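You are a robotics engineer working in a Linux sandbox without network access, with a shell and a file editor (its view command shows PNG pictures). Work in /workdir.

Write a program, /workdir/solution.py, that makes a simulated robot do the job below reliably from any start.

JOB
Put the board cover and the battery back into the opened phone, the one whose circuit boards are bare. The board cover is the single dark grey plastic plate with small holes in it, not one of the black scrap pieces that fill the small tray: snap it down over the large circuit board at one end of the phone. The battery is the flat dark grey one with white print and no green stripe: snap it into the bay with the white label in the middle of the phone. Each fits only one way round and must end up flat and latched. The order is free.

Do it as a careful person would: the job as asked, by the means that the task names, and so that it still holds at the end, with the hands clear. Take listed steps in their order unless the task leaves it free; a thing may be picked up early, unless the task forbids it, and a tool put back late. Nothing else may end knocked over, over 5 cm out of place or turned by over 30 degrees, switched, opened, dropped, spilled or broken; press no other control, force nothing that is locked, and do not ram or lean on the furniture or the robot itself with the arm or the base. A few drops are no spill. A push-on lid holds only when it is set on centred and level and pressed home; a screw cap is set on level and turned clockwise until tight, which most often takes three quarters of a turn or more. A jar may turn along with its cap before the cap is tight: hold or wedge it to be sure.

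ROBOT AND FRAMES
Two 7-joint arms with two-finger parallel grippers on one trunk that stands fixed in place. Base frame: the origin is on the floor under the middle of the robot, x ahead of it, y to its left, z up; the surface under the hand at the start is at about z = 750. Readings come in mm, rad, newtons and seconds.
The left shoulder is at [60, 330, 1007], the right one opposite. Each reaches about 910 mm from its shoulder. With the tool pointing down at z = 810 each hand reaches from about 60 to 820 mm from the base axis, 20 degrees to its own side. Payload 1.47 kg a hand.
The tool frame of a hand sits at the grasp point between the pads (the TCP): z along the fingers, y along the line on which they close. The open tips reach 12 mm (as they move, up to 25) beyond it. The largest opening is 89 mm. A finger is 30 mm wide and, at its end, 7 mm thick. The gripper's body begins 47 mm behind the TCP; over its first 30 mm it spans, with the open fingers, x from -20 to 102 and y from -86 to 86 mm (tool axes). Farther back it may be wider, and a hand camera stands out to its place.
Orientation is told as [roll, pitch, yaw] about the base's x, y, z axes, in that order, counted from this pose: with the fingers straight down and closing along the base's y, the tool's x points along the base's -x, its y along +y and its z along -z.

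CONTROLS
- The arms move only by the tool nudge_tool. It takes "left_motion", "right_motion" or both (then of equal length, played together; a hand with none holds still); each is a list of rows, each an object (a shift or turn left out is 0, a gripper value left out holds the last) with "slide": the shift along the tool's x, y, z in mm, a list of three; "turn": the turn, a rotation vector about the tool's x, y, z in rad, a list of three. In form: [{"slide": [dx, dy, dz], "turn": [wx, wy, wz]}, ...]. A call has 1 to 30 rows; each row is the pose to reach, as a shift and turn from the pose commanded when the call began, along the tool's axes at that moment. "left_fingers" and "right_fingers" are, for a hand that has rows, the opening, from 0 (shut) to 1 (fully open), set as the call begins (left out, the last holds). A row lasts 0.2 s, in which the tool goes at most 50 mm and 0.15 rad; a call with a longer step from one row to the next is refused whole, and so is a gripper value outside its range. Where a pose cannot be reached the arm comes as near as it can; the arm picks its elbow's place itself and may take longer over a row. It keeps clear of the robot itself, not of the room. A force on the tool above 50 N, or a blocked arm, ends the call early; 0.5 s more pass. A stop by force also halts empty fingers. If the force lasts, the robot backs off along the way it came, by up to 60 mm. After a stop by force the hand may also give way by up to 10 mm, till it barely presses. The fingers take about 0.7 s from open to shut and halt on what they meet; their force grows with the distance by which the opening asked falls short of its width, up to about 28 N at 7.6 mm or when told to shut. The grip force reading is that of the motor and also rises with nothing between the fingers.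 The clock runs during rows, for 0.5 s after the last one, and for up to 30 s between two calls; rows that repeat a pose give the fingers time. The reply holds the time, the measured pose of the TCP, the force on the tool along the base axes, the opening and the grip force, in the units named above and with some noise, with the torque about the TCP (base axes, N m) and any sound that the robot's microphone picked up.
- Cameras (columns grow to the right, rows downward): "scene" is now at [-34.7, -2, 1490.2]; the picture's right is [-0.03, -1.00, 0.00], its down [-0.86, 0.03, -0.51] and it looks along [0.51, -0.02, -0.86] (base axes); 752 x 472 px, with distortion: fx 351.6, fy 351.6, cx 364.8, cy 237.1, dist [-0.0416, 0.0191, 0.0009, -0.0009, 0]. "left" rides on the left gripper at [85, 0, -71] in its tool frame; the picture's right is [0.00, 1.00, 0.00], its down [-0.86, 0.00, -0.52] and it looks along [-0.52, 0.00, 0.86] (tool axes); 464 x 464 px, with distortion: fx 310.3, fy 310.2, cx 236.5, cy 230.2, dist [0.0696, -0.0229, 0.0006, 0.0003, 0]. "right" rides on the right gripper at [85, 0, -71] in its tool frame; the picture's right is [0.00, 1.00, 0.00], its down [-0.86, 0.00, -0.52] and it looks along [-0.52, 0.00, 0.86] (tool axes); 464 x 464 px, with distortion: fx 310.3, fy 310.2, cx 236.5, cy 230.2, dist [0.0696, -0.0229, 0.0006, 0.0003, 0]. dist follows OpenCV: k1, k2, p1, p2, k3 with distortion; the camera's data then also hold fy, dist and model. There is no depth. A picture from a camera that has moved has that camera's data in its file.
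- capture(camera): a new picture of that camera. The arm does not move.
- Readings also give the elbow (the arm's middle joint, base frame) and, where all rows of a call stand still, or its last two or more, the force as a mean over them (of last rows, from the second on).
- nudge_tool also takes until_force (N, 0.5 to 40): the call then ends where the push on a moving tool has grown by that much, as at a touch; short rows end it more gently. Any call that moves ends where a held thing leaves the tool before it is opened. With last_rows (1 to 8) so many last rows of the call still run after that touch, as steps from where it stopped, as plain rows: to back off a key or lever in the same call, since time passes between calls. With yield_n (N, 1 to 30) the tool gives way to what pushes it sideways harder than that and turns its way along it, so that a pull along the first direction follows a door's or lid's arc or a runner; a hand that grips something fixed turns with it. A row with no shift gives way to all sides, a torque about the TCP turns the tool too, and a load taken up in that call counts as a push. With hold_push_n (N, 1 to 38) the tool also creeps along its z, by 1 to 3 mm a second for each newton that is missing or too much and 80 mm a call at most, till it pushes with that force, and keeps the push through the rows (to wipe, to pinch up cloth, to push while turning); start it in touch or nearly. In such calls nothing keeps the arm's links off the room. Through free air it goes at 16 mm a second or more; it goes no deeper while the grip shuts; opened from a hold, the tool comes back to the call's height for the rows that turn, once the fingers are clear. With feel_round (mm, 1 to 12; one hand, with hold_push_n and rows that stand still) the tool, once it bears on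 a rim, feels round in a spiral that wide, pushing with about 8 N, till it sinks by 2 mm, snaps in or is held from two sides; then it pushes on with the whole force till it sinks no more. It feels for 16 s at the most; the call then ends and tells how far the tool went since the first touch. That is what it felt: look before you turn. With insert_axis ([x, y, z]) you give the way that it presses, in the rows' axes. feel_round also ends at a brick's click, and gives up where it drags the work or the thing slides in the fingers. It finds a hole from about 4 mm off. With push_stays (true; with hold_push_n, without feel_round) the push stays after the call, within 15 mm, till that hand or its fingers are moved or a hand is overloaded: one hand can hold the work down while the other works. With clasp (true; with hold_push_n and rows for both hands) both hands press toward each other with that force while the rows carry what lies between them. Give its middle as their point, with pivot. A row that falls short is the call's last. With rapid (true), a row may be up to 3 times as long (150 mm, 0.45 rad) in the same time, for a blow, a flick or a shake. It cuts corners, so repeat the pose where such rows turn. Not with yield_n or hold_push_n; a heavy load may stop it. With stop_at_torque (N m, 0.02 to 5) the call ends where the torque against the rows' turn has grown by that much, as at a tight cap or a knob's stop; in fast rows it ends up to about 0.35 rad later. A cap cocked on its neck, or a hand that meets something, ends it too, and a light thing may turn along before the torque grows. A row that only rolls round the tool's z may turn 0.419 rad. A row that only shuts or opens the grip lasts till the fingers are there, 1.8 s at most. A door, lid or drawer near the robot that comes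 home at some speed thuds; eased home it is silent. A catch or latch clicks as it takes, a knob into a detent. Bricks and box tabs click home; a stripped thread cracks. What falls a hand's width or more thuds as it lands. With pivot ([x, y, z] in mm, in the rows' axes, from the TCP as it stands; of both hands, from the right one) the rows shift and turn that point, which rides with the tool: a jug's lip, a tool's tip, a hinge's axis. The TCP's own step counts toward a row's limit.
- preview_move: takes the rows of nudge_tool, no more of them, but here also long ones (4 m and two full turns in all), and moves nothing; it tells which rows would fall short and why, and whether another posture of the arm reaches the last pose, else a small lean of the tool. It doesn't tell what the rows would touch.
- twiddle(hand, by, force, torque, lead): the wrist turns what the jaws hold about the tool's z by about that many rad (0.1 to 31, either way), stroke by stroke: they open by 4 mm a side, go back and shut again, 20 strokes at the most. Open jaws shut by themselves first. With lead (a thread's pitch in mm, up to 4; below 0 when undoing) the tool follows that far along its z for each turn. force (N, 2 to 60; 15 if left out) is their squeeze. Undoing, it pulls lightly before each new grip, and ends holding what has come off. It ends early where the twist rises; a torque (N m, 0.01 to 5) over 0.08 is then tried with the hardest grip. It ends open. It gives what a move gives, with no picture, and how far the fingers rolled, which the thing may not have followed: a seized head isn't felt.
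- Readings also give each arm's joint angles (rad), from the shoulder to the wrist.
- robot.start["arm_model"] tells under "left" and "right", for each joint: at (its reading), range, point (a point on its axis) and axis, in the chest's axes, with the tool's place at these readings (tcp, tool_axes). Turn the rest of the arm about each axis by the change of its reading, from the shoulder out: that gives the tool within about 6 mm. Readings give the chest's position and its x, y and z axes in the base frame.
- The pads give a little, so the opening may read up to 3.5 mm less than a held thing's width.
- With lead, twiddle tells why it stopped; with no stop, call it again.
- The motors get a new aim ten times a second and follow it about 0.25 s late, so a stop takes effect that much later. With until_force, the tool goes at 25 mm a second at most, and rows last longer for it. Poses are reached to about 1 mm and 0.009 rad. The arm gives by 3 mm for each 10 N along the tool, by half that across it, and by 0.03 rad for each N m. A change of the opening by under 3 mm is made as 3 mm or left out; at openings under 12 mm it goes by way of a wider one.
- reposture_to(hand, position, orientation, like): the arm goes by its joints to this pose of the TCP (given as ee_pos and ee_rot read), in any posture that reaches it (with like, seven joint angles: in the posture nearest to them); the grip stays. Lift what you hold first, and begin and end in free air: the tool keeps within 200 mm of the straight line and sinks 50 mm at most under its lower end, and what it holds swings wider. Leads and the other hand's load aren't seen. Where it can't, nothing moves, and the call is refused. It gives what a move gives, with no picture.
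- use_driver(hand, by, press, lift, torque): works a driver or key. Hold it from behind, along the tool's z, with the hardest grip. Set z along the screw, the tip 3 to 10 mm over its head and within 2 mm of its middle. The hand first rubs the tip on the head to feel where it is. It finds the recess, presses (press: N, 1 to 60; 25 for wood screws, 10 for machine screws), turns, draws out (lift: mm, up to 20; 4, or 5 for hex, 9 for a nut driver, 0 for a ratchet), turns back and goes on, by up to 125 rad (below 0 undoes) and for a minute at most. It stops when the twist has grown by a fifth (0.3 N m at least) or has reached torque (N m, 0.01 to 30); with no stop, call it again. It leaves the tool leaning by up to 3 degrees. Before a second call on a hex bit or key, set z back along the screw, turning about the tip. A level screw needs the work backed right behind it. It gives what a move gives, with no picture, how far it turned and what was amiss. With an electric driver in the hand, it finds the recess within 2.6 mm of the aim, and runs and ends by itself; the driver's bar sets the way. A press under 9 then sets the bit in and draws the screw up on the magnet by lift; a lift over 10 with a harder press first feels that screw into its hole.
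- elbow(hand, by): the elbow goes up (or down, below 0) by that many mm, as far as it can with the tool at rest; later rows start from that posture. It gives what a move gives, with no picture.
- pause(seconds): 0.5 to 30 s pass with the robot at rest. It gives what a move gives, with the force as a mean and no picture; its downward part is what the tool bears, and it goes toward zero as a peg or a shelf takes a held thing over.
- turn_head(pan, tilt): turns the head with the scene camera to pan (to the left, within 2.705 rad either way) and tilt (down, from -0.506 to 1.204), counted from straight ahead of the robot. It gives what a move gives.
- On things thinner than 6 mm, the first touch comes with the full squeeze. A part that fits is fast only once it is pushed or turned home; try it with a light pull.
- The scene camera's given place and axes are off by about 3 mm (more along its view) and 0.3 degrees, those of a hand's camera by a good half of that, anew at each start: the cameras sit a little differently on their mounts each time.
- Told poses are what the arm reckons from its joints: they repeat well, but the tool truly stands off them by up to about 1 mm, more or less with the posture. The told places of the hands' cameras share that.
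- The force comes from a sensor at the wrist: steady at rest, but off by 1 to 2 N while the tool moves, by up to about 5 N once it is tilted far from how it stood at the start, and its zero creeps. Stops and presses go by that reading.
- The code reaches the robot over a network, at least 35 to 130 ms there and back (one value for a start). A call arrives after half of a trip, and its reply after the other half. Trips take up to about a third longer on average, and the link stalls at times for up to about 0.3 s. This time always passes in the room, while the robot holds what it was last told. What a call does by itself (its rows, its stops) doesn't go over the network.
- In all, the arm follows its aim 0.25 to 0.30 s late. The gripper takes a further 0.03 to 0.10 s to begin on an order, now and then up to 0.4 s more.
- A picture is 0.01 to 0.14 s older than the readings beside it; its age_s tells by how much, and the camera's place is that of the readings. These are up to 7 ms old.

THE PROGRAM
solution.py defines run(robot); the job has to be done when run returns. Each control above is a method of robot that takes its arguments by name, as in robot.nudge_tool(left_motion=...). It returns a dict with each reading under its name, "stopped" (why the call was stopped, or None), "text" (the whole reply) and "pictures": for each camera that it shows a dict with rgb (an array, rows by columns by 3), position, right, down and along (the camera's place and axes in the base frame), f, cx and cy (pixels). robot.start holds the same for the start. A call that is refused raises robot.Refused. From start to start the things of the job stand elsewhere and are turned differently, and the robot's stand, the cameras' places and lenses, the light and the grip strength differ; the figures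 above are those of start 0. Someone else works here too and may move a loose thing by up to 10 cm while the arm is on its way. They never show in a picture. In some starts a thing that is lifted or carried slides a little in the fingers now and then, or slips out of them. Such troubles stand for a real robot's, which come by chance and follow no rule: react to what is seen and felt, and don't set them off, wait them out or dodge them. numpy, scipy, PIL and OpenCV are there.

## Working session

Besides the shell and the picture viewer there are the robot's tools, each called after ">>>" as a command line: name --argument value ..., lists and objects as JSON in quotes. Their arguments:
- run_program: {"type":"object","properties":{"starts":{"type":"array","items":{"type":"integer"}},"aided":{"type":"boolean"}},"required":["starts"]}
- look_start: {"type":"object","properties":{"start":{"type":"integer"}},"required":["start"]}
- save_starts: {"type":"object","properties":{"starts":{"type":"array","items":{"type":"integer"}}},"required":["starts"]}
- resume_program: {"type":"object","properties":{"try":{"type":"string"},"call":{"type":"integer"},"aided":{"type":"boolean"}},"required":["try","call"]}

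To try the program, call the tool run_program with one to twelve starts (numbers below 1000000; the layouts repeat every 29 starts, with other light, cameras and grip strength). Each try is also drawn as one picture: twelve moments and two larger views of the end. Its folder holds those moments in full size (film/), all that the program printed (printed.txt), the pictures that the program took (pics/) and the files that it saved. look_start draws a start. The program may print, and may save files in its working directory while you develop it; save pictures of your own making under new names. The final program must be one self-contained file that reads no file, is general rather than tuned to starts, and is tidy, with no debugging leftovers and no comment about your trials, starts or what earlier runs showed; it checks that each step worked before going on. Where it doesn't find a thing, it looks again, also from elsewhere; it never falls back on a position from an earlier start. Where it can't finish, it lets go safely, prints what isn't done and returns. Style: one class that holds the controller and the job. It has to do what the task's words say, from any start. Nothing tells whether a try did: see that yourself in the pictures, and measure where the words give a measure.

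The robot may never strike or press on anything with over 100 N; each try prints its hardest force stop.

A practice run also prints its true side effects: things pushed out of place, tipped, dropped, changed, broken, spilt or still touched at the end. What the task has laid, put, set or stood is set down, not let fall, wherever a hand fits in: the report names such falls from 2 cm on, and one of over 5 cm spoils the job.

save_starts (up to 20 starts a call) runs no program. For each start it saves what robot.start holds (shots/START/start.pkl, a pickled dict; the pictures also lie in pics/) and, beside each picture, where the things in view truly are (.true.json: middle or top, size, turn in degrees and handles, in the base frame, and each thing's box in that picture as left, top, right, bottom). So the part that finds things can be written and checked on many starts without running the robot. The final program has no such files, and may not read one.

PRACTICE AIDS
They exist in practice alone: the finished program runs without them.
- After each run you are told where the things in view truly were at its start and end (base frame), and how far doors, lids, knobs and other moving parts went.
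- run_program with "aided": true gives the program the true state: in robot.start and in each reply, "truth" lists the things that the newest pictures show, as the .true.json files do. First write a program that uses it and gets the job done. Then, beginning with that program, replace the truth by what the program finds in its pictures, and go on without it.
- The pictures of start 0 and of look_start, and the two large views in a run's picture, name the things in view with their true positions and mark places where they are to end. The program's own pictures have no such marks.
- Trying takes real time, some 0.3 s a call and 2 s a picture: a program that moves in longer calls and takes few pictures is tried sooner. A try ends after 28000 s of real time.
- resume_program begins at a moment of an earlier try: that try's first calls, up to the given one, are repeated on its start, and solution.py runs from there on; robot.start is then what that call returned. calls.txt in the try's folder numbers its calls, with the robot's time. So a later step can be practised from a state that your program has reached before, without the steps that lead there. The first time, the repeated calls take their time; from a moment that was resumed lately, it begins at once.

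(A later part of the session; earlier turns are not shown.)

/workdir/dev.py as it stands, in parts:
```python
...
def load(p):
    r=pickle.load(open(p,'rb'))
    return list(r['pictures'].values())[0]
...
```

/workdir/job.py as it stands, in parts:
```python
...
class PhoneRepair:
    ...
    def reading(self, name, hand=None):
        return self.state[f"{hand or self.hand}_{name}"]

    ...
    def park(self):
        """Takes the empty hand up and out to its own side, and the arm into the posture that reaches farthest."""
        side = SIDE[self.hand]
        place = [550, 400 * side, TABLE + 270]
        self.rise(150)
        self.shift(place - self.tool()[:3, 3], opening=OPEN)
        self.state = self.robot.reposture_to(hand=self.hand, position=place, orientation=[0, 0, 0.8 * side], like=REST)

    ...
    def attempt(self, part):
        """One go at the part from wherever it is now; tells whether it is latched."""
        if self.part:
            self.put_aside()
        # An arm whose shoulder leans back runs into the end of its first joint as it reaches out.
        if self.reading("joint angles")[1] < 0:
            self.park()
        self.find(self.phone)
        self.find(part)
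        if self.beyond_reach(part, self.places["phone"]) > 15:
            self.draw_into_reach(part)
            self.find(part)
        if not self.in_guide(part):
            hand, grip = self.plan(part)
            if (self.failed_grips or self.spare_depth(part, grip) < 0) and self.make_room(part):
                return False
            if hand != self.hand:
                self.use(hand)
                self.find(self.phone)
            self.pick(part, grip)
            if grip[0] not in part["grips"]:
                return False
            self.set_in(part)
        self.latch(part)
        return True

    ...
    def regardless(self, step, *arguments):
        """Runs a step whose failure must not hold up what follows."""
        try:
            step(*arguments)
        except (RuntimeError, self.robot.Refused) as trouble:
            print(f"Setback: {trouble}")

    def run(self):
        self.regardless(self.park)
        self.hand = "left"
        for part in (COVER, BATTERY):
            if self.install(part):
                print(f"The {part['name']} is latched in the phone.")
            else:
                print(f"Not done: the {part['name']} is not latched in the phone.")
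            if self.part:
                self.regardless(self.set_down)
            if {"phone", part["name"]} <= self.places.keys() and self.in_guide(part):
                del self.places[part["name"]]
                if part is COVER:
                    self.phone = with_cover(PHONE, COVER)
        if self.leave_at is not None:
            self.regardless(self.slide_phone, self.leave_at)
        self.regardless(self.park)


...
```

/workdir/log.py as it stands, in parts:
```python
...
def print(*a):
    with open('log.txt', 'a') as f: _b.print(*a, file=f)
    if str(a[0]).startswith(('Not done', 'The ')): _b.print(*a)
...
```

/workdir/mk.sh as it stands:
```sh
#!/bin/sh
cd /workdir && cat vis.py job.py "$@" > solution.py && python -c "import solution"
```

```bash
cd /workdir && sed -n 283,318p job.py; ls runs | tail -20; ls runs/036_start42 runs/036_start42/pics; cat exp4.py; cat runs/036_start42/printed.txt | head -60
```

```text
        found = refine(picture, self.phone, self.places["phone"], FLAT, self.occluders(self.phone))
        if not is_genuine(picture, self.phone, found):
            found = self.spot(picture, self.phone, self.places["phone"], (120, 120))[0]
        phone_seen = is_genuine(picture, self.phone, found)
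        if phone_seen:
            self.places["phone"] = found["pose"]
        return part_seen, phone_seen

    # Taking and putting down

    def opening_for(self, part, grip):
        return width_of(part, grip) + 2 * (PLAY if self.lies_flat(part, self.places[part["name"]]) else CLOSE_PLAY)

    def obstacle(self, part, grip):
        """How high over the part's foot the phone keeps the fingertips as they close; on the table, with a margin."""
        width, wide = width_of(part, grip), self.opening_for(part, grip)
        outs = np.linspace(0, FINGER + (wide - width) / 2 - CLOSE_PLAY, 3)
        tips = [(x, side * (opening / 2 + out), tip_depth(width) - tip_depth(opening))
                for x, side, opening, out in product(np.linspace(-16.5, 16.5, 13), (1, -1), (width, wide), outs)]
        tips = apply(self.places[part["name"]] @ hold_of(grip), np.array(tips))
        ground = self.ground(tips)
        return np.max(TABLE + ground - tips[:, 2], where=ground > 0, initial=-np.inf)

    def spare_depth(self, part, grip):
        """How much deeper than needed the fingertips get at the part's sides."""
        return min(part["size"][2] - BITE - self.obstacle(part, grip), 1.0)

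    def plan(self, part):
        """The hand and grip that take the part deep enough and bring it to its seat with the least ado."""
        lying, seat = self.places[part["name"]], self.places["phone"] @ frame(part["seat"])
        options = []
        for grip in product(range(4), range(-30, 31, 5)):
            spare, hold = self.spare_depth(part, grip), hold_of(grip) @ DOWN
            if spare < -2 or abs(grip[1]) > part["size"][grip[0] % 2] / 2 - 3:
                continue
            goals = [level(lying, TABLE + 22) @ hold]
029_start89
030_start209
031_start209
032_start13
032_start14
032_start6
032_start8
033_start37
033_start41
033_start42
033_start43
033_start44
033_start45
033_start46
033_start47
033_start48
033_start49
034_start42
035_start42
036_start42
runs/036_start42:
calls.txt
film
film.png
log.txt
pics
printed.txt
solution.py

runs/036_start42/pics:
000_left.json
000_left.png
000_right.json
000_right.png
000_scene.json
000_scene.png
098_scene.json
098_scene.png


# ---- practice only: look at the joints ----
def run(robot):
    f = open('log.txt', 'w')
    def P(*a): print(*a, file=f, flush=True)
    np.set_printoptions(suppress=True, precision=2, linewidth=150)
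    s = PhoneRepair(robot)
    for hand in ('right', 'left'):
        s.hand = hand; t = s.state['clock']; P(s.reading('joint angles')); s.park(); P(hand, 'park', round(s.state['clock'] - t), s.reading('joint angles'), s.reading('elbow'))
    for hand in ('left', 'right'):
        s.hand = hand
        for x, y, z, yaw in ((490, 150, 65, 0.8), (700, 15, 35, 2.45), (430, 200, 35, 2.45), (700, 15, 35, 0), (480, 150, 270, 0), (520, 0, 270, 0), (540, 110, 35, 1.57), (706, 15, 35, 2.45),
                             (450, 150, 35, 0), (450, 150, 35, -0.3), (490, -100, 35, 3.14), (700, 15, 35, 4.7), (490, 150, 35, 5.5), (490, 50, 35, 0), (700, 15, 35, -0.3)):
            try:
                s.travel(frame((x, y * SIDE[hand], TABLE + z), (0, 0, yaw * SIDE[hand])) @ DOWN); note = ''
            except RuntimeError as e: note = 'FAIL'
            P(hand, (x, y, z, yaw), np.array(s.reading('joint angles')), s.reading('elbow'), note)
        t = s.state['clock']; s.park(); P(hand, 'park', round(s.state['clock'] - t), s.reading('joint angles'), s.reading('elbow'))
    s.state = robot.turn_head(pan=0.0, tilt=0.9)
    s.picture('scene')
```

```bash
cd /workdir && cat runs/036_start42/log.txt
```

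```text
[1.962, -0.656, -1.581, 1.99, -0.703, 1.234, -2.492]
right park 5 [-0.047, 0.061, -0.098, 1.817, 0.009, 1.267, -2.489] [130.0, -337.9, 1296.1]
[2.238, -0.663, -1.677, 1.833, -0.689, 1.299, -2.393]
left park 5 [-0.037, 0.056, -0.108, 1.826, 0.007, 1.257, -2.487] [127.9, 338.1, 1296.8]
left (490, 150, 65, 0.8) [ 0.26  0.22  0.14  2.25 -0.05  0.68 -1.91] [169.1, 294.0, 1282.1] 
left (700, 15, 35, 2.45) [ 0.5   1.16 -0.12  0.76  0.11  1.22 -0.27] [316.0, 195.1, 1076.0] 
left (430, 200, 35, 2.45) [ 0.56  0.1  -0.21  2.54  0.04  0.5  -0.38] [135.2, 296.9, 1293.0] 
left (700, 15, 35, 0) [ 0.36  1.16  0.23  0.78 -0.22  1.22 -2.61] [326.0, 217.0, 1076.9] 
left (480, 150, 270, 0) [ 0.08 -0.07  0.31  1.96  0.03  1.24 -2.76] [87.9, 312.2, 1303.2] 
left (520, 0, 270, 0) [ 0.27  0.33  0.43  1.5  -0.13  1.34 -2.43] [189.1, 271.0, 1268.9] 
left (540, 110, 35, 1.57) [ 0.3   0.45  0.13  2.01 -0.09  0.68 -1.08] [225.1, 270.9, 1248.0] 
left (706, 15, 35, 2.45) [ 0.47  1.22 -0.03  0.66  0.03  1.27 -0.25] [323.1, 200.1, 1059.0] 
left (450, 150, 35, 0) [-0.04  0.22  0.46  2.4  -0.2   0.55 -2.56] [172.0, 311.0, 1281.9] 
left (450, 150, 35, -0.3) [-0.09  0.23  0.51  2.4  -0.21  0.55 -2.85] [172.0, 315.0, 1281.9] 
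left (490, -100, 35, 3.14) [ 0.85  0.68 -0.08  1.61  0.07  0.85  0.74] [211.9, 164.1, 1201.1] 
left (700, 15, 35, 4.7) [ 0.6   1.17 -0.35  0.78  0.34  1.23  1.9 ] [309.1, 182.0, 1076.1] 
left (490, 150, 35, 5.5) [ 1.07  0.37 -0.67  2.24  0.39  0.64  2.48] [158.1, 218.1, 1264.8] 
left (490, 50, 35, 0) [ 0.27  0.43  0.32  2.06 -0.22  0.69 -2.41] [218.1, 269.0, 1251.8] 
left (700, 15, 35, -0.3) [ 0.33  1.17  0.31  0.77 -0.31  1.24 -2.88] [328.0, 219.8, 1075.1] 
left park 7 [-0.255, 0.054, 0.117, 1.826, -0.007, 1.258, -2.475] [126.9, 341.0, 1297.1]
right (490, 150, 65, 0.8) [ 0.25  0.23  0.15  2.24 -0.05  0.68 -1.91] [171.2, -293.9, 1281.1] 
right (700, 15, 35, 2.45) [ 0.5   1.15 -0.11  0.79  0.11  1.2  -0.27] [315.9, -195.8, 1079.8] 
right (430, 200, 35, 2.45) [ 0.55  0.1  -0.21  2.54  0.04  0.5  -0.39] [132.9, -298.0, 1294.0] 
right (700, 15, 35, 0) [ 0.37  1.18  0.23  0.73 -0.21  1.25 -2.62] [327.0, -213.8, 1070.9] 
right (480, 150, 270, 0) [ 0.07 -0.06  0.32  1.95  0.02  1.25 -2.76] [90.1, -311.0, 1302.9] 
right (520, 0, 270, 0) [ 0.27  0.34  0.43  1.48 -0.14  1.36 -2.44] [192.0, -270.0, 1266.8] 
right (540, 110, 35, 1.57) [ 0.3   0.46  0.14  2.   -0.08  0.69 -1.09] [226.2, -272.2, 1247.1] 
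right (706, 15, 35, 2.45) [ 0.46  1.19 -0.03  0.7   0.04  1.24 -0.25] [322.2, -202.0, 1066.9] 
right (450, 150, 35, 0) [-0.06  0.23  0.47  2.38 -0.19  0.57 -2.57] [173.1, -312.0, 1281.9] 
right (450, 150, 35, -0.3) [-0.1   0.24  0.52  2.38 -0.21  0.57 -2.85] [175.0, -314.9, 1281.2] 
right (490, -100, 35, 3.14) [ 0.85  0.68 -0.08  1.62  0.07  0.84  0.74] [211.0, -163.0, 1202.0] 
right (700, 15, 35, 4.7) [ 0.6   1.17 -0.35  0.78  0.34  1.23  1.91] [307.9, -181.0, 1075.8] 
right (490, 150, 35, 5.5) [ 1.07  0.38 -0.67  2.24  0.4   0.64  2.46] [158.9, -217.0, 1264.0] 
right (490, 50, 35, 0) [ 0.23  0.44  0.36  2.05 -0.23  0.69 -2.41] [221.9, -273.0, 1251.1] 
right (700, 15, 35, -0.3) [ 0.34  1.2   0.3   0.72 -0.29  1.27 -2.89] [329.0, -217.9, 1067.0] 
right park 7 [-0.307, 0.058, 0.171, 1.822, -0.009, 1.26, -2.473] [127.9, -342.0, 1297.0]
```

View /workdir/runs/036_start42/pics/098_scene.png

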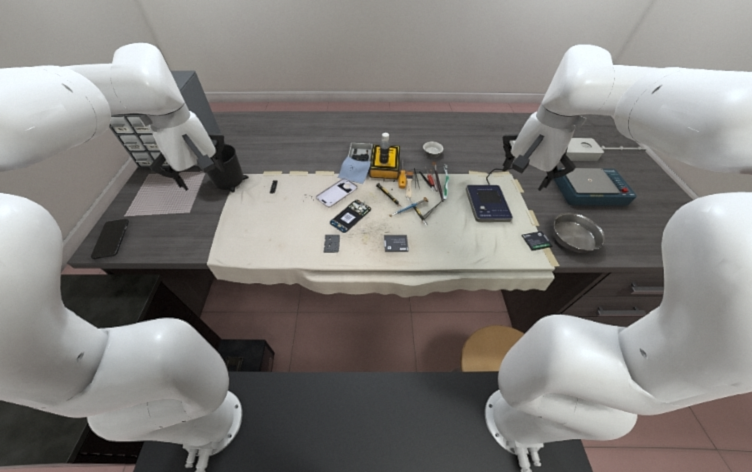

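```bash
cd /workdir && cp job.py job_v6.py && python - <<'E'
s = open('job.py').read()
old = '''        # An arm whose shoulder leans back runs into the end of its first joint as it reaches out.
        if self.reading("joint angles")[1] < 0:
            self.park()
'''
assert old in s
s = s.replace(old, '')
old = '''        self.regardless(self.park)
        self.hand = "left"
        for part'''
assert old in s
s = s.replace(old, '''        for hand in ("right", "left"):
            self.hand = hand
            self.regardless(self.park)
        for part''')
open('job.py', 'w').write(s)
E
./mk.sh log.py && tail -28 job.py
python - <<'E'
import pickle, numpy as np
for i in range(29):
    s = pickle.load(open(f'/workdir/shots/{i}/start.pkl','rb'))
    print(i, s['left_ee_pos'], s['left_joint angles'][:3], s['right_ee_pos'], s['right_joint angles'][:3])
E
```

```text
        """Runs a step whose failure must not hold up what follows."""
        try:
            step(*arguments)
        except (RuntimeError, self.robot.Refused) as trouble:
            print(f"Setback: {trouble}")

    def run(self):
        for hand in ("right", "left"):
            self.hand = hand
            self.regardless(self.park)
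        for part in (COVER, BATTERY):
            if self.install(part):
                print(f"The {part['name']} is latched in the phone.")
            else:
                print(f"Not done: the {part['name']} is not latched in the phone.")
            if self.part:
                self.regardless(self.set_down)
            if {"phone", part["name"]} <= self.places.keys() and self.in_guide(part):
                del self.places[part["name"]]
                if part is COVER:
                    self.phone = with_cover(PHONE, COVER)
        if self.leave_at is not None:
            self.regardless(self.slide_phone, self.leave_at)
        self.regardless(self.park)


def run(robot):
    PhoneRepair(robot).run()
0 [475.0, 286.7, 1020.6] [1.316, -0.456, -1.025] [431.8, -165.9, 1041.6] [1.442, -0.41, -0.862]
1 [418.9, 194.8, 1039.2] [1.257, -0.464, -0.735] [487.9, -223.7, 991.6] [1.714, -0.506, -1.262]
2 [469.3, 254.7, 1003.6] [1.511, -0.552, -1.107] [578.7, -297.1, 1014.0] [-1.098, 0.604, 1.504]
3 [431.0, 169.0, 1009.4] [0.684, -0.251, -0.248] [439.2, -146.8, 1039.4] [1.454, -0.328, -0.873]
4 [601.0, 195.6, 949.3] [-0.178, 0.34, 0.489] [414.9, -205.1, 1040.7] [1.14, -0.459, -0.656]
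5 [433.7, 233.5, 1043.3] [1.035, -0.417, -0.651] [576.6, -273.7, 979.2] [-1.058, 0.634, 1.475]
6 [423.9, 184.4, 1010.6] [0.675, -0.295, -0.262] [614.2, -240.1, 944.4] [-0.822, 0.805, 1.375]
7 [398.6, 235.6, 1042.2] [1.042, -0.552, -0.604] [454.5, -85.4, 1014.7] [0.457, -0.047, 0.094]
8 [439.3, 146.5, 995.4] [0.693, -0.183, -0.227] [427.9, -176.6, 1004.5] [1.435, -0.445, -0.892]
9 [426.8, 179.6, 1019.0] [0.679, -0.284, -0.258] [565.5, -192.9, 952.7] [-0.885, 0.744, 1.491]
10 [432.6, 162.7, 1021.2] [0.689, -0.241, -0.241] [580.9, -279.4, 996.0] [-1.052, 0.648, 1.494]
11 [408.6, 217.9, 1040.1] [0.654, -0.401, -0.284] [442.6, -136.6, 1037.4] [0.96, -0.19, -0.449]
12 [435.7, 157.0, 1014.4] [0.862, -0.234, -0.393] [574.8, -285.6, 1001.4] [2.053, -0.801, -1.504]
13 [431.9, 166.5, 1032.2] [0.689, -0.253, -0.246] [442.2, -137.0, 1036.7] [1.454, -0.284, -0.874]
14 [616.5, 222.2, 970.2] [-0.506, 0.456, 0.867] [420.4, -192.1, 1036.4] [1.41, -0.517, -0.843]
15 [424.0, 184.7, 1025.2] [0.679, -0.304, -0.264] [583.2, -267.1, 976.3] [-1.012, 0.679, 1.471]
16 [442.8, 134.2, 990.8] [0.806, -0.154, -0.316] [544.6, -306.6, 985.8] [1.848, -0.684, -1.47]
17 [518.6, 186.9, 986.9] [0.155, 0.023, 0.15] [455.4, -209.4, 990.3] [1.667, -0.607, -1.138]
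18 [538.9, 388.9, 985.8] [0.04, 0.031, -0.164] [571.9, -163.4, 950.8] [-0.384, 0.33, 0.796]
19 [512.3, 199.3, 977.1] [0.18, -0.003, 0.103] [453.1, -282.3, 978.6] [1.415, -0.637, -1.08]
20 [446.1, 123.3, 1022.9] [0.777, -0.141, -0.267] [595.6, -292.5, 997.9] [-0.963, 0.524, 1.3]
21 [439.0, 146.7, 1011.7] [0.696, -0.194, -0.227] [607.3, -239.1, 968.8] [-0.848, 0.787, 1.429]
22 [440.0, 142.4, 1027.2] [0.703, -0.188, -0.225] [537.3, -233.7, 937.8] [-1.075, 0.384, 1.403]
23 [433.5, 161.1, 991.7] [0.867, -0.236, -0.408] [562.2, -312.3, 1006.6] [1.937, -0.778, -1.459]
24 [492.7, 329.4, 1037.6] [1.279, -0.403, -1.087] [478.5, -185.8, 948.8] [0.478, -0.07, -0.143]
25 [415.3, 203.6, 1041.7] [0.899, -0.393, -0.466] [572.8, -283.5, 1000.3] [2.039, -0.705, -1.562]
26 [439.1, 145.2, 1040.1] [0.703, -0.199, -0.227] [418.6, -196.8, 1042.4] [1.396, -0.532, -0.827]
27 [467.6, 258.0, 1026.1] [1.307, -0.424, -0.962] [529.1, -187.0, 949.3] [-1.011, 0.532, 1.51]
28 [492.1, 145.5, 959.5] [0.342, 0.009, 0.061] [429.4, -172.0, 1004.4] [1.161, -0.325, -0.672]
```

>>> run_program --starts '[42,46,2,6,12,22,25,27]'

```text
start 42: the program ran to its end; ended at 150 s after 104 calls; force stops 0; side effects: none; picture: runs/037_start42/film.png
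truly, at the start (base frame, mm): opened phone middle [656.0, 44.0, 753.0], turned 140.0 degrees; black board cover middle [540.0, 100.0, 752.0], turned 90.0 degrees; curved tweezers middle [671.0, -230.0, 758.0], turned 138.0 degrees; curved tweezers leg middle [680.0, -229.0, 756.0], turned to -0.0 degrees (shut 0.0, open 6.0); metal spudger middle [681.0, -180.0, 754.0], turned -158.0 degrees; old phone battery middle [540.0, -100.0, 753.0], turned 90.0 degrees; blue double brush middle [688.0, -153.0, 759.0], turned -63.0 degrees; battery charger middle [714.0, -434.0, 758.0], turned -90.0 degrees; white back cover middle [768.0, 96.0, 754.0], turned 136.0 degrees; precision screwdriver middle [744.0, -93.0, 757.0], turned -144.0 degrees; green toothbrush middle [823.0, -304.0, 758.0], turned -13.0 degrees; small speckled brush middle [836.0, -261.0, 753.0], turned 2.0 degrees; long maroon brush middle [830.0, -276.0, 755.0], turned 0.0 degrees; new phone battery middle [550.0, -550.0, 753.0], turned -78.0 degrees; flat wooden brush middle [811.0, -166.0, 754.0], turned -7.0 degrees; red screwdriver middle [856.0, -245.0, 757.0], turned 8.0 degrees
truly, at the end (base frame, mm): opened phone middle [661.0, 42.0, 753.0], turned 140.0 degrees; charger switch middle [675.0, -399.0, 770.0], slid to 0.0 (shut 0.0, open 14.0); new phone battery middle [550.0, -550.0, 753.0], turned -78.0 degrees; battery charger middle [714.0, -434.0, 758.0], turned -90.0 degrees; curved tweezers middle [671.0, -230.0, 758.0], turned 138.0 degrees; curved tweezers leg middle [680.0, -229.0, 756.0], turned to -0.0 degrees (shut 0.0, open 6.0); metal spudger middle [681.0, -180.0, 754.0], turned -158.0 degrees; speaker module middle [800.0, 330.0, 752.0], turned -90.0 degrees; steel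 parts dish middle [560.0, -670.0, 771.0], turned -90.0 degrees; black desk bin middle [833.0, 502.0, 810.0], turned -90.0 degrees; blue double brush middle [688.0, -153.0, 759.0], turned -63.0 degrees; green toothbrush middle [823.0, -304.0, 758.0], turned -13.0 degrees; long maroon brush middle [830.0, -276.0, 755.0], turned 0.0 degrees; small speckled brush middle [836.0, -261.0, 753.0], turned 2.0 degrees; red screwdriver middle [856.0, -245.0, 757.0], turned 8.0 degrees; broad tweezers leg middle [837.0, -232.0, 756.0], turned to -0.0 degrees (shut 0.0, open 4.0)
truly, parts that move: curved tweezers leg turns from 0 (shut) to 6 (open) degrees: -0 at the start, -0 to -0 on the way, -0 at the end; screwdriver swivel turns from 0 (shut) to 360 (open) degrees: 0 at the start, 0 to 0 on the way, 0 at the end; phone power key slides from 0 (shut) to 1 (open) mm: -0 at the start, -0 to -0 on the way, -0 at the end; long volume key slides from 0 (shut) to 1 (open) mm: -0 at the start, -0 to -0 on the way, -0 at the end; straight tweezers leg turns from 0 (shut) to 8 (open) degrees: -0 at the start, -0 to -0 on the way, -0 at the end; broad tweezers leg turns from 0 (shut) to 4 (open) degrees: -0 at the start, -0 to -0 on the way, -0 at the end; charger switch slides from 0 (shut) to 14 (open) mm: 0 at the start, 0 to 0 on the way, 0 at the end
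The board cover is latched in the phone.
The battery is latched in the phone.

start 46: the program ran to its end; ended at 197 s after 174 calls; force stops 0; side effects: none; picture: runs/037_start46/film.png
truly, at the start (base frame, mm): opened phone middle [631.0, -35.0, 753.0], turned 90.0 degrees; old phone battery middle [540.0, -150.0, 753.0], turned 90.0 degrees; metal spudger middle [681.0, -230.0, 754.0], turned -158.0 degrees; curved tweezers middle [671.0, -280.0, 758.0], turned 138.0 degrees; curved tweezers leg middle [680.0, -279.0, 756.0], turned to -0.0 degrees (shut 0.0, open 6.0); blue double brush middle [688.0, -203.0, 759.0], turned -63.0 degrees; black board cover middle [540.0, 50.0, 752.0], turned 90.0 degrees; long volume key middle [668.0, -83.0, 754.0], slid to -0.0 (shut 0.0, open 1.0); precision screwdriver middle [744.0, -143.0, 757.0], turned -144.0 degrees; charger switch middle [675.0, -449.0, 770.0], slid to 0.0 (shut 0.0, open 14.0); flat wooden brush middle [811.0, -216.0, 754.0], turned -7.0 degrees; big yellow screwdriver middle [870.0, -197.0, 758.0], turned -6.0 degrees; screwdriver swivel middle [800.0, -102.0, 758.0], turned to 0.0 degrees (shut 0.0, open 360.0); small speckled brush middle [836.0, -311.0, 753.0], turned 2.0 degrees; red screwdriver middle [856.0, -295.0, 757.0], turned 8.0 degrees; broad tweezers leg middle [837.0, -282.0, 756.0], turned to -0.0 degrees (shut 0.0, open 4.0)
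truly, at the end (base frame, mm): opened phone middle [633.0, -33.0, 753.0], turned 89.0 degrees; charger switch middle [675.0, -449.0, 770.0], slid to 0.0 (shut 0.0, open 14.0); curved tweezers middle [671.0, -280.0, 758.0], turned 138.0 degrees; curved tweezers leg middle [680.0, -279.0, 756.0], turned to -0.0 degrees (shut 0.0, open 6.0); battery charger middle [714.0, -484.0, 758.0], turned -90.0 degrees; new phone battery middle [550.0, -600.0, 753.0], turned -78.0 degrees; metal spudger middle [681.0, -230.0, 754.0], turned -158.0 degrees; blue double brush middle [688.0, -203.0, 759.0], turned -63.0 degrees; black desk bin middle [833.0, 452.0, 810.0], turned -90.0 degrees; green toothbrush middle [823.0, -354.0, 758.0], turned -13.0 degrees; speaker module middle [800.0, 280.0, 752.0], turned -90.0 degrees; long maroon brush middle [830.0, -326.0, 755.0], turned 0.0 degrees; small speckled brush middle [836.0, -311.0, 753.0], turned 2.0 degrees; red screwdriver middle [856.0, -295.0, 757.0], turned 8.0 degrees; broad tweezers leg middle [837.0, -282.0, 756.0], turned to -0.0 degrees (shut 0.0, open 4.0); broad tweezers middle [832.0, -284.0, 752.0], turned -159.0 degrees
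truly, parts that move: curved tweezers leg turns from 0 (shut) to 6 (open) degrees: -0 at the start, -0 to -0 on the way, -0 at the end; long volume key slides from 0 (shut) to 1 (open) mm: -0 at the start, -0 to -0 on the way, -0 at the end; charger switch slides from 0 (shut) to 14 (open) mm: 0 at the start, 0 to 0 on the way, 0 at the end; screwdriver swivel turns from 0 (shut) to 360 (open) degrees: 0 at the start, 0 to 0 on the way, 0 at the end; broad tweezers leg turns from 0 (shut) to 4 (open) degrees: -0 at the start, -0 to -0 on the way, -0 at the end; phone power key slides from 0 (shut) to 1 (open) mm: -0 at the start, -0 to -0 on the way, -0 at the end; straight tweezers leg turns from 0 (shut) to 8 (open) degrees: -0 at the start, -0 to -0 on the way, -0 at the end
The board cover is latched in the phone.
The battery is latched in the phone.

start 2: the program ran to its end; ended at 287 s after 201 calls; force stops 0; side effects: none; picture: runs/037_start2/film.png
truly, at the start (base frame, mm): opened phone middle [625.0, 9.0, 753.0], turned -86.0 degrees; charger switch middle [675.0, -399.0, 770.0], slid to 0.0 (shut 0.0, open 14.0); curved tweezers middle [671.0, -230.0, 758.0], turned 138.0 degrees; curved tweezers leg middle [680.0, -229.0, 756.0], turned to -0.0 degrees (shut 0.0, open 6.0); metal spudger middle [681.0, -180.0, 754.0], turned -158.0 degrees; black board cover middle [540.0, 100.0, 752.0], turned 90.0 degrees; blue double brush middle [688.0, -153.0, 759.0], turned -63.0 degrees; battery charger middle [714.0, -434.0, 758.0], turned -90.0 degrees; old phone battery middle [540.0, -100.0, 753.0], turned 90.0 degrees; long volume key middle [585.0, 54.0, 754.0], slid to -0.0 (shut 0.0, open 1.0); green toothbrush middle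 [823.0, -304.0, 758.0], turned -13.0 degrees; small speckled brush middle [836.0, -261.0, 753.0], turned 2.0 degrees; long maroon brush middle [830.0, -276.0, 755.0], turned 0.0 degrees; new phone battery middle [550.0, -550.0, 753.0], turned -78.0 degrees; red screwdriver middle [856.0, -245.0, 757.0], turned 8.0 degrees; broad tweezers leg middle [837.0, -232.0, 756.0], turned to -0.0 degrees (shut 0.0, open 4.0)
truly, at the end (base frame, mm): opened phone middle [631.0, 7.0, 753.0], turned -87.0 degrees; charger switch middle [675.0, -399.0, 770.0], slid to 0.0 (shut 0.0, open 14.0); new phone battery middle [550.0, -550.0, 753.0], turned -78.0 degrees; battery charger middle [714.0, -434.0, 758.0], turned -90.0 degrees; curved tweezers middle [671.0, -230.0, 758.0], turned 138.0 degrees; curved tweezers leg middle [680.0, -229.0, 756.0], turned to -0.0 degrees (shut 0.0, open 6.0); metal spudger middle [681.0, -180.0, 754.0], turned -158.0 degrees; steel parts dish middle [560.0, -670.0, 771.0], turned -90.0 degrees; speaker module middle [800.0, 330.0, 752.0], turned -90.0 degrees; black desk bin middle [833.0, 502.0, 810.0], turned -90.0 degrees; blue double brush middle [688.0, -153.0, 759.0], turned -63.0 degrees; green toothbrush middle [823.0, -304.0, 758.0], turned -13.0 degrees; long maroon brush middle [830.0, -276.0, 755.0], turned 0.0 degrees; small speckled brush middle [836.0, -261.0, 753.0], turned 2.0 degrees; red screwdriver middle [856.0, -245.0, 757.0], turned 8.0 degrees; broad tweezers leg middle [837.0, -232.0, 756.0], turned to -0.0 degrees (shut 0.0, open 4.0)
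truly, parts that move: charger switch slides from 0 (shut) to 14 (open) mm: 0 at the start, 0 to 0 on the way, 0 at the end; curved tweezers leg turns from 0 (shut) to 6 (open) degrees: -0 at the start, -0 to -0 on the way, -0 at the end; long volume key slides from 0 (shut) to 1 (open) mm: -0 at the start, -0 to -0 on the way, -0 at the end; broad tweezers leg turns from 0 (shut) to 4 (open) degrees: -0 at the start, -0 to -0 on the way, -0 at the end; screwdriver swivel turns from 0 (shut) to 360 (open) degrees: 0 at the start, 0 to 0 on the way, 0 at the end; phone power key slides from 0 (shut) to 1 (open) mm: -0 at the start, -0 to -0 on the way, -0 at the end; straight tweezers leg turns from 0 (shut) to 8 (open) degrees: -0 at the start, -0 to -0 on the way, -0 at the end
The board cover is latched in the phone.
The battery is latched in the phone.

start 6: the program ran to its end; ended at 298 s after 236 calls; force stops 0; side effects: none; picture: runs/037_start6/film.png
truly, at the start (base frame, mm): opened phone middle [656.0, 54.0, 753.0], turned 0.0 degrees; curved tweezers middle [721.0, -180.0, 758.0], turned 138.0 degrees; curved tweezers leg middle [731.0, -179.0, 756.0], turned to -0.0 degrees (shut 0.0, open 6.0); charger switch middle [725.0, -349.0, 770.0], slid to 0.0 (shut 0.0, open 14.0); metal spudger middle [731.0, -130.0, 754.0], turned -158.0 degrees; blue double brush middle [738.0, -103.0, 759.0], turned -63.0 degrees; old phone battery middle [590.0, -50.0, 753.0], turned 90.0 degrees; battery charger middle [764.0, -384.0, 758.0], turned -90.0 degrees; black board cover middle [590.0, 150.0, 752.0], turned 90.0 degrees; green toothbrush middle [873.0, -254.0, 758.0], turned -13.0 degrees; new phone battery middle [600.0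, -500.0, 753.0], turned -78.0 degrees; small speckled brush middle [886.0, -211.0, 753.0], turned 2.0 degrees; long maroon brush middle [881.0, -226.0, 755.0], turned 0.0 degrees; red screwdriver middle [906.0, -195.0, 757.0], turned 8.0 degrees; precision screwdriver middle [794.0, -43.0, 757.0], turned -144.0 degrees; broad tweezers leg middle [887.0, -182.0, 756.0], turned to -0.0 degrees (shut 0.0, open 4.0)
truly, at the end (base frame, mm): opened phone middle [660.0, 53.0, 753.0], turned 0.0 degrees; new phone battery middle [600.0, -500.0, 753.0], turned -78.0 degrees; charger switch middle [725.0, -349.0, 770.0], slid to 0.0 (shut 0.0, open 14.0); battery charger middle [764.0, -384.0, 758.0], turned -90.0 degrees; steel parts dish middle [610.0, -620.0, 771.0], turned -90.0 degrees; curved tweezers middle [721.0, -180.0, 758.0], turned 138.0 degrees; curved tweezers leg middle [730.0, -179.0, 756.0], turned to -0.0 degrees (shut 0.0, open 6.0); speaker module middle [850.0, 380.0, 752.0], turned -90.0 degrees; metal spudger middle [731.0, -130.0, 754.0], turned -158.0 degrees; black desk bin middle [883.0, 552.0, 810.0], turned -90.0 degrees; blue double brush middle [738.0, -103.0, 759.0], turned -63.0 degrees; green toothbrush middle [873.0, -254.0, 758.0], turned -13.0 degrees; black board cover middle [613.0, 53.0, 757.0], turned 0.0 degrees
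truly, parts that move: curved tweezers leg turns from 0 (shut) to 6 (open) degrees: -0 at the start, -0 to -0 on the way, -0 at the end; charger switch slides from 0 (shut) to 14 (open) mm: 0 at the start, 0 to 0 on the way, 0 at the end; broad tweezers leg turns from 0 (shut) to 4 (open) degrees: -0 at the start, -0 to -0 on the way, -0 at the end; screwdriver swivel turns from 0 (shut) to 360 (open) degrees: 0 at the start, 0 to 0 on the way, 0 at the end; long volume key slides from 0 (shut) to 1 (open) mm: -0 at the start, -0 to -0 on the way, -0 at the end; phone power key slides from 0 (shut) to 1 (open) mm: -0 at the start, -0 to -0 on the way, -0 at the end; straight tweezers leg turns from 0 (shut) to 8 (open) degrees: -0 at the start, -0 to -0 on the way, -0 at the end
The board cover is latched in the phone.
The battery is latched in the phone.

start 12: the program ran to its end; ended at 161 s after 105 calls; force stops 0; side effects: none; picture: runs/037_start12/film.png
truly, at the start (base frame, mm): opened phone middle [662.0, -8.0, 753.0], turned -133.0 degrees; curved tweezers middle [671.0, -280.0, 758.0], turned 138.0 degrees; curved tweezers leg middle [680.0, -279.0, 756.0], turned to -0.0 degrees (shut 0.0, open 6.0); metal spudger middle [681.0, -230.0, 754.0], turned -158.0 degrees; blue double brush middle [688.0, -203.0, 759.0], turned -63.0 degrees; old phone battery middle [540.0, -150.0, 753.0], turned 90.0 degrees; charger switch middle [675.0, -449.0, 770.0], slid to 0.0 (shut 0.0, open 14.0); black board cover middle [540.0, 50.0, 752.0], turned 90.0 degrees; precision screwdriver middle [744.0, -143.0, 757.0], turned -144.0 degrees; battery charger middle [714.0, -484.0, 758.0], turned -90.0 degrees; flat wooden brush middle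 [811.0, -216.0, 754.0], turned -7.0 degrees; green toothbrush middle [823.0, -354.0, 758.0], turned -13.0 degrees; small speckled brush middle [836.0, -311.0, 753.0], turned 2.0 degrees; red screwdriver middle [856.0, -295.0, 757.0], turned 8.0 degrees; long maroon brush middle [830.0, -326.0, 755.0], turned 0.0 degrees; broad tweezers leg middle [837.0, -282.0, 756.0], turned to -0.0 degrees (shut 0.0, open 4.0)
truly, at the end (base frame, mm): opened phone middle [665.0, -8.0, 753.0], turned -133.0 degrees; charger switch middle [675.0, -449.0, 770.0], slid to 0.0 (shut 0.0, open 14.0); curved tweezers middle [671.0, -280.0, 758.0], turned 138.0 degrees; curved tweezers leg middle [680.0, -279.0, 756.0], turned to -0.0 degrees (shut 0.0, open 6.0); battery charger middle [714.0, -484.0, 758.0], turned -90.0 degrees; new phone battery middle [550.0, -600.0, 753.0], turned -78.0 degrees; metal spudger middle [681.0, -230.0, 754.0], turned -158.0 degrees; blue double brush middle [688.0, -203.0, 759.0], turned -63.0 degrees; black desk bin middle [833.0, 452.0, 810.0], turned -90.0 degrees; green toothbrush middle [823.0, -354.0, 758.0], turned -13.0 degrees; speaker module middle [800.0, 280.0, 752.0], turned -90.0 degrees; long maroon brush middle [830.0, -326.0, 755.0], turned 0.0 degrees; small speckled brush middle [836.0, -311.0, 753.0], turned 2.0 degrees; red screwdriver middle [856.0, -295.0, 757.0], turned 8.0 degrees; broad tweezers leg middle [837.0, -282.0, 756.0], turned to -0.0 degrees (shut 0.0, open 4.0); broad tweezers middle [832.0, -284.0, 752.0], turned -159.0 degrees
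truly, parts that move: curved tweezers leg turns from 0 (shut) to 6 (open) degrees: -0 at the start, -0 to -0 on the way, -0 at the end; charger switch slides from 0 (shut) to 14 (open) mm: 0 at the start, 0 to 0 on the way, 0 at the end; broad tweezers leg turns from 0 (shut) to 4 (open) degrees: -0 at the start, -0 to -0 on the way, -0 at the end; long volume key slides from 0 (shut) to 1 (open) mm: -0 at the start, -0 to -0 on the way, -0 at the end; screwdriver swivel turns from 0 (shut) to 360 (open) degrees: 0 at the start, 0 to 0 on the way, 0 at the end; phone power key slides from 0 (shut) to 1 (open) mm: -0 at the start, -0 to -0 on the way, -0 at the end; straight tweezers leg turns from 0 (shut) to 8 (open) degrees: -0 at the start, -0 to -0 on the way, -0 at the end
The board cover is latched in the phone.
The battery is latched in the phone.

start 22: the program ran to its end; ended at 164 s after 110 calls; force stops 0; side effects: none; picture: runs/037_start22/film.png
truly, at the start (base frame, mm): opened phone middle [557.0, 13.0, 753.0], turned -171.0 degrees; old phone battery middle [540.0, -100.0, 753.0], turned 90.0 degrees; curved tweezers middle [671.0, -230.0, 758.0], turned 138.0 degrees; curved tweezers leg middle [680.0, -229.0, 756.0], turned to -0.0 degrees (shut 0.0, open 6.0); metal spudger middle [681.0, -180.0, 754.0], turned -158.0 degrees; blue double brush middle [688.0, -153.0, 759.0], turned -63.0 degrees; charger switch middle [675.0, -399.0, 770.0], slid to 0.0 (shut 0.0, open 14.0); black board cover middle [540.0, 100.0, 752.0], turned 90.0 degrees; precision screwdriver middle [744.0, -93.0, 757.0], turned -144.0 degrees; battery charger middle [714.0, -434.0, 758.0], turned -90.0 degrees; flat wooden brush middle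 [811.0, -166.0, 754.0], turned -7.0 degrees; green toothbrush middle [823.0, -304.0, 758.0], turned -13.0 degrees; small speckled brush middle [836.0, -261.0, 753.0], turned 2.0 degrees; long maroon brush middle [830.0, -276.0, 755.0], turned 0.0 degrees; red screwdriver middle [856.0, -245.0, 757.0], turned 8.0 degrees; broad tweezers leg middle [837.0, -232.0, 756.0], turned to -0.0 degrees (shut 0.0, open 4.0)
truly, at the end (base frame, mm): opened phone middle [561.0, 11.0, 753.0], turned -171.0 degrees; charger switch middle [675.0, -399.0, 770.0], slid to 0.0 (shut 0.0, open 14.0); new phone battery middle [550.0, -550.0, 753.0], turned -78.0 degrees; battery charger middle [714.0, -434.0, 758.0], turned -90.0 degrees; curved tweezers middle [671.0, -230.0, 758.0], turned 138.0 degrees; curved tweezers leg middle [680.0, -229.0, 756.0], turned to -0.0 degrees (shut 0.0, open 6.0); metal spudger middle [681.0, -180.0, 754.0], turned -158.0 degrees; steel parts dish middle [560.0, -670.0, 771.0], turned -90.0 degrees; speaker module middle [800.0, 330.0, 752.0], turned -90.0 degrees; black desk bin middle [833.0, 502.0, 810.0], turned -90.0 degrees; blue double brush middle [688.0, -153.0, 759.0], turned -63.0 degrees; green toothbrush middle [823.0, -304.0, 758.0], turned -13.0 degrees; long maroon brush middle [830.0, -276.0, 755.0], turned 0.0 degrees; small speckled brush middle [836.0, -261.0, 753.0], turned 2.0 degrees; red screwdriver middle [856.0, -245.0, 757.0], turned 8.0 degrees; broad tweezers leg middle [837.0, -232.0, 756.0], turned to -0.0 degrees (shut 0.0, open 4.0)
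truly, parts that move: curved tweezers leg turns from 0 (shut) to 6 (open) degrees: -0 at the start, -0 to -0 on the way, -0 at the end; charger switch slides from 0 (shut) to 14 (open) mm: 0 at the start, 0 to 0 on the way, 0 at the end; broad tweezers leg turns from 0 (shut) to 4 (open) degrees: -0 at the start, -0 to -0 on the way, -0 at the end; screwdriver swivel turns from 0 (shut) to 360 (open) degrees: 0 at the start, 0 to 0 on the way, 0 at the end; long volume key slides from 0 (shut) to 1 (open) mm: -0 at the start, -0 to -0 on the way, -0 at the end; phone power key slides from 0 (shut) to 1 (open) mm: -0 at the start, -0 to -0 on the way, -0 at the end
The board cover is latched in the phone.
The battery is latched in the phone.

start 25: the program ran to its end; ended at 202 s after 149 calls; force stops 0; side effects: none; picture: runs/037_start25/film.png
truly, at the start (base frame, mm): opened phone middle [534.0, -14.0, 753.0], turned 3.0 degrees; curved tweezers middle [621.0, -230.0, 758.0], turned 138.0 degrees; curved tweezers leg middle [630.0, -229.0, 756.0], turned to -0.0 degrees (shut 0.0, open 6.0); charger switch middle [625.0, -399.0, 770.0], slid to 0.0 (shut 0.0, open 14.0); metal spudger middle [631.0, -180.0, 754.0], turned -158.0 degrees; blue double brush middle [638.0, -153.0, 759.0], turned -63.0 degrees; battery charger middle [664.0, -434.0, 758.0], turned -90.0 degrees; green toothbrush middle [773.0, -304.0, 758.0], turned -13.0 degrees; black board cover middle [490.0, 100.0, 752.0], turned 90.0 degrees; old phone battery middle [490.0, -100.0, 753.0], turned 90.0 degrees; small speckled brush middle [786.0, -261.0, 753.0], turned 2.0 degrees; long maroon brush middle [780.0, -276.0, 755.0], turned 0.0 degrees; red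 screwdriver middle [806.0, -245.0, 757.0], turned 8.0 degrees; broad tweezers leg middle [787.0, -232.0, 756.0], turned to -0.0 degrees (shut 0.0, open 4.0); broad tweezers middle [782.0, -234.0, 752.0], turned -159.0 degrees; flat wooden brush middle [761.0, -166.0, 754.0], turned -7.0 degrees
truly, at the end (base frame, mm): opened phone middle [536.0, -17.0, 753.0], turned 2.0 degrees; charger switch middle [625.0, -399.0, 770.0], slid to 0.0 (shut 0.0, open 14.0); battery charger middle [664.0, -434.0, 758.0], turned -90.0 degrees; new phone battery middle [500.0, -550.0, 753.0], turned -78.0 degrees; curved tweezers middle [621.0, -230.0, 758.0], turned 138.0 degrees; curved tweezers leg middle [630.0, -229.0, 756.0], turned to -0.0 degrees (shut 0.0, open 6.0); black desk bin middle [783.0, 502.0, 810.0], turned -90.0 degrees; speaker module middle [750.0, 330.0, 752.0], turned -90.0 degrees; metal spudger middle [631.0, -180.0, 754.0], turned -158.0 degrees; green toothbrush middle [773.0, -304.0, 758.0], turned -13.0 degrees; blue double brush middle [638.0, -153.0, 759.0], turned -63.0 degrees; long maroon brush middle [780.0, -276.0, 755.0], turned 0.0 degrees; small speckled brush middle [786.0, -261.0, 753.0], turned 2.0 degrees; steel parts dish middle [510.0, -670.0, 771.0], turned -90.0 degrees; red screwdriver middle [806.0, -245.0, 757.0], turned 8.0 degrees; broad tweezers leg middle [787.0, -232.0, 756.0], turned to -0.0 degrees (shut 0.0, open 4.0)
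truly, parts that move: curved tweezers leg turns from 0 (shut) to 6 (open) degrees: -0 at the start, -0 to -0 on the way, -0 at the end; charger switch slides from 0 (shut) to 14 (open) mm: 0 at the start, 0 to 0 on the way, 0 at the end; broad tweezers leg turns from 0 (shut) to 4 (open) degrees: -0 at the start, -0 to -0 on the way, -0 at the end; screwdriver swivel turns from 0 (shut) to 360 (open) degrees: 0 at the start, 0 to 0 on the way, 0 at the end; long volume key slides from 0 (shut) to 1 (open) mm: -0 at the start, -0 to -0 on the way, -0 at the end; phone power key slides from 0 (shut) to 1 (open) mm: -0 at the start, -0 to -0 on the way, -0 at the end
The board cover is latched in the phone.
The battery is latched in the phone.

start 27: the program ran to its end; ended at 277 s after 213 calls; force stops 0; side effects: none; picture: runs/037_start27/film.png
truly, at the start (base frame, mm): opened phone middle [596.0, 42.0, 753.0], turned -94.0 degrees; metal spudger middle [631.0, -180.0, 754.0], turned -158.0 degrees; old phone battery middle [490.0, -100.0, 753.0], turned 90.0 degrees; curved tweezers leg middle [630.0, -229.0, 756.0], turned to -0.0 degrees (shut 0.0, open 6.0); curved tweezers middle [621.0, -230.0, 758.0], turned 138.0 degrees; blue double brush middle [638.0, -153.0, 759.0], turned -63.0 degrees; precision screwdriver middle [694.0, -93.0, 757.0], turned -144.0 degrees; charger switch middle [625.0, -399.0, 770.0], slid to 0.0 (shut 0.0, open 14.0); flat wooden brush middle [761.0, -166.0, 754.0], turned -7.0 degrees; black board cover middle [490.0, 100.0, 752.0], turned 90.0 degrees; big yellow screwdriver middle [820.0, -147.0, 758.0], turned -6.0 degrees; screwdriver swivel middle [750.0, -52.0, 758.0], turned to 0.0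 degrees (shut 0.0, open 360.0); small speckled brush middle [786.0, -261.0, 753.0], turned 2.0 degrees; red screwdriver middle [806.0, -245.0, 757.0], turned 8.0 degrees; broad tweezers leg middle [787.0, -232.0, 756.0], turned to -0.0 degrees (shut 0.0, open 4.0); straight tweezers leg middle [793.0, -191.0, 756.0], turned to -0.0 degrees (shut 0.0, open 8.0)
truly, at the end (base frame, mm): opened phone middle [578.0, 121.0, 753.0], turned -92.0 degrees; charger switch middle [625.0, -399.0, 770.0], slid to 0.0 (shut 0.0, open 14.0); battery charger middle [664.0, -434.0, 758.0], turned -90.0 degrees; new phone battery middle [500.0, -550.0, 753.0], turned -78.0 degrees; curved tweezers middle [621.0, -230.0, 758.0], turned 138.0 degrees; curved tweezers leg middle [630.0, -229.0, 756.0], turned to -0.0 degrees (shut 0.0, open 6.0); black desk bin middle [783.0, 502.0, 810.0], turned -90.0 degrees; speaker module middle [750.0, 330.0, 752.0], turned -90.0 degrees; metal spudger middle [631.0, -180.0, 754.0], turned -158.0 degrees; black board cover middle [579.0, 168.0, 757.0], turned -92.0 degrees; long volume key middle [543.0, 170.0, 754.0], slid to -0.0 (shut 0.0, open 1.0); green toothbrush middle [773.0, -304.0, 758.0], turned -13.0 degrees; phone power key middle [542.0, 155.0, 754.0], slid to -0.0 (shut 0.0, open 1.0); blue double brush middle [638.0, -153.0, 759.0], turned -63.0 degrees; long maroon brush middle [780.0, -276.0, 755.0], turned 0.0 degrees; steel parts dish middle [510.0, -670.0, 771.0], turned -90.0 degrees
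truly, parts that move: curved tweezers leg turns from 0 (shut) to 6 (open) degrees: -0 at the start, -0 to -0 on the way, -0 at the end; charger switch slides from 0 (shut) to 14 (open) mm: 0 at the start, 0 to 0 on the way, 0 at the end; screwdriver swivel turns from 0 (shut) to 360 (open) degrees: 0 at the start, 0 to 0 on the way, 0 at the end; broad tweezers leg turns from 0 (shut) to 4 (open) degrees: -0 at the start, -0 to -0 on the way, -0 at the end; straight tweezers leg turns from 0 (shut) to 8 (open) degrees: -0 at the start, -0 to -0 on the way, -0 at the end; long volume key slides from 0 (shut) to 1 (open) mm: -0 at the start, -0 to -0 on the way, -0 at the end; phone power key slides from 0 (shut) to 1 (open) mm: -0 at the start, -0 to -0 on the way, -0 at the end
The board cover is latched in the phone.
The battery is latched in the phone.
```

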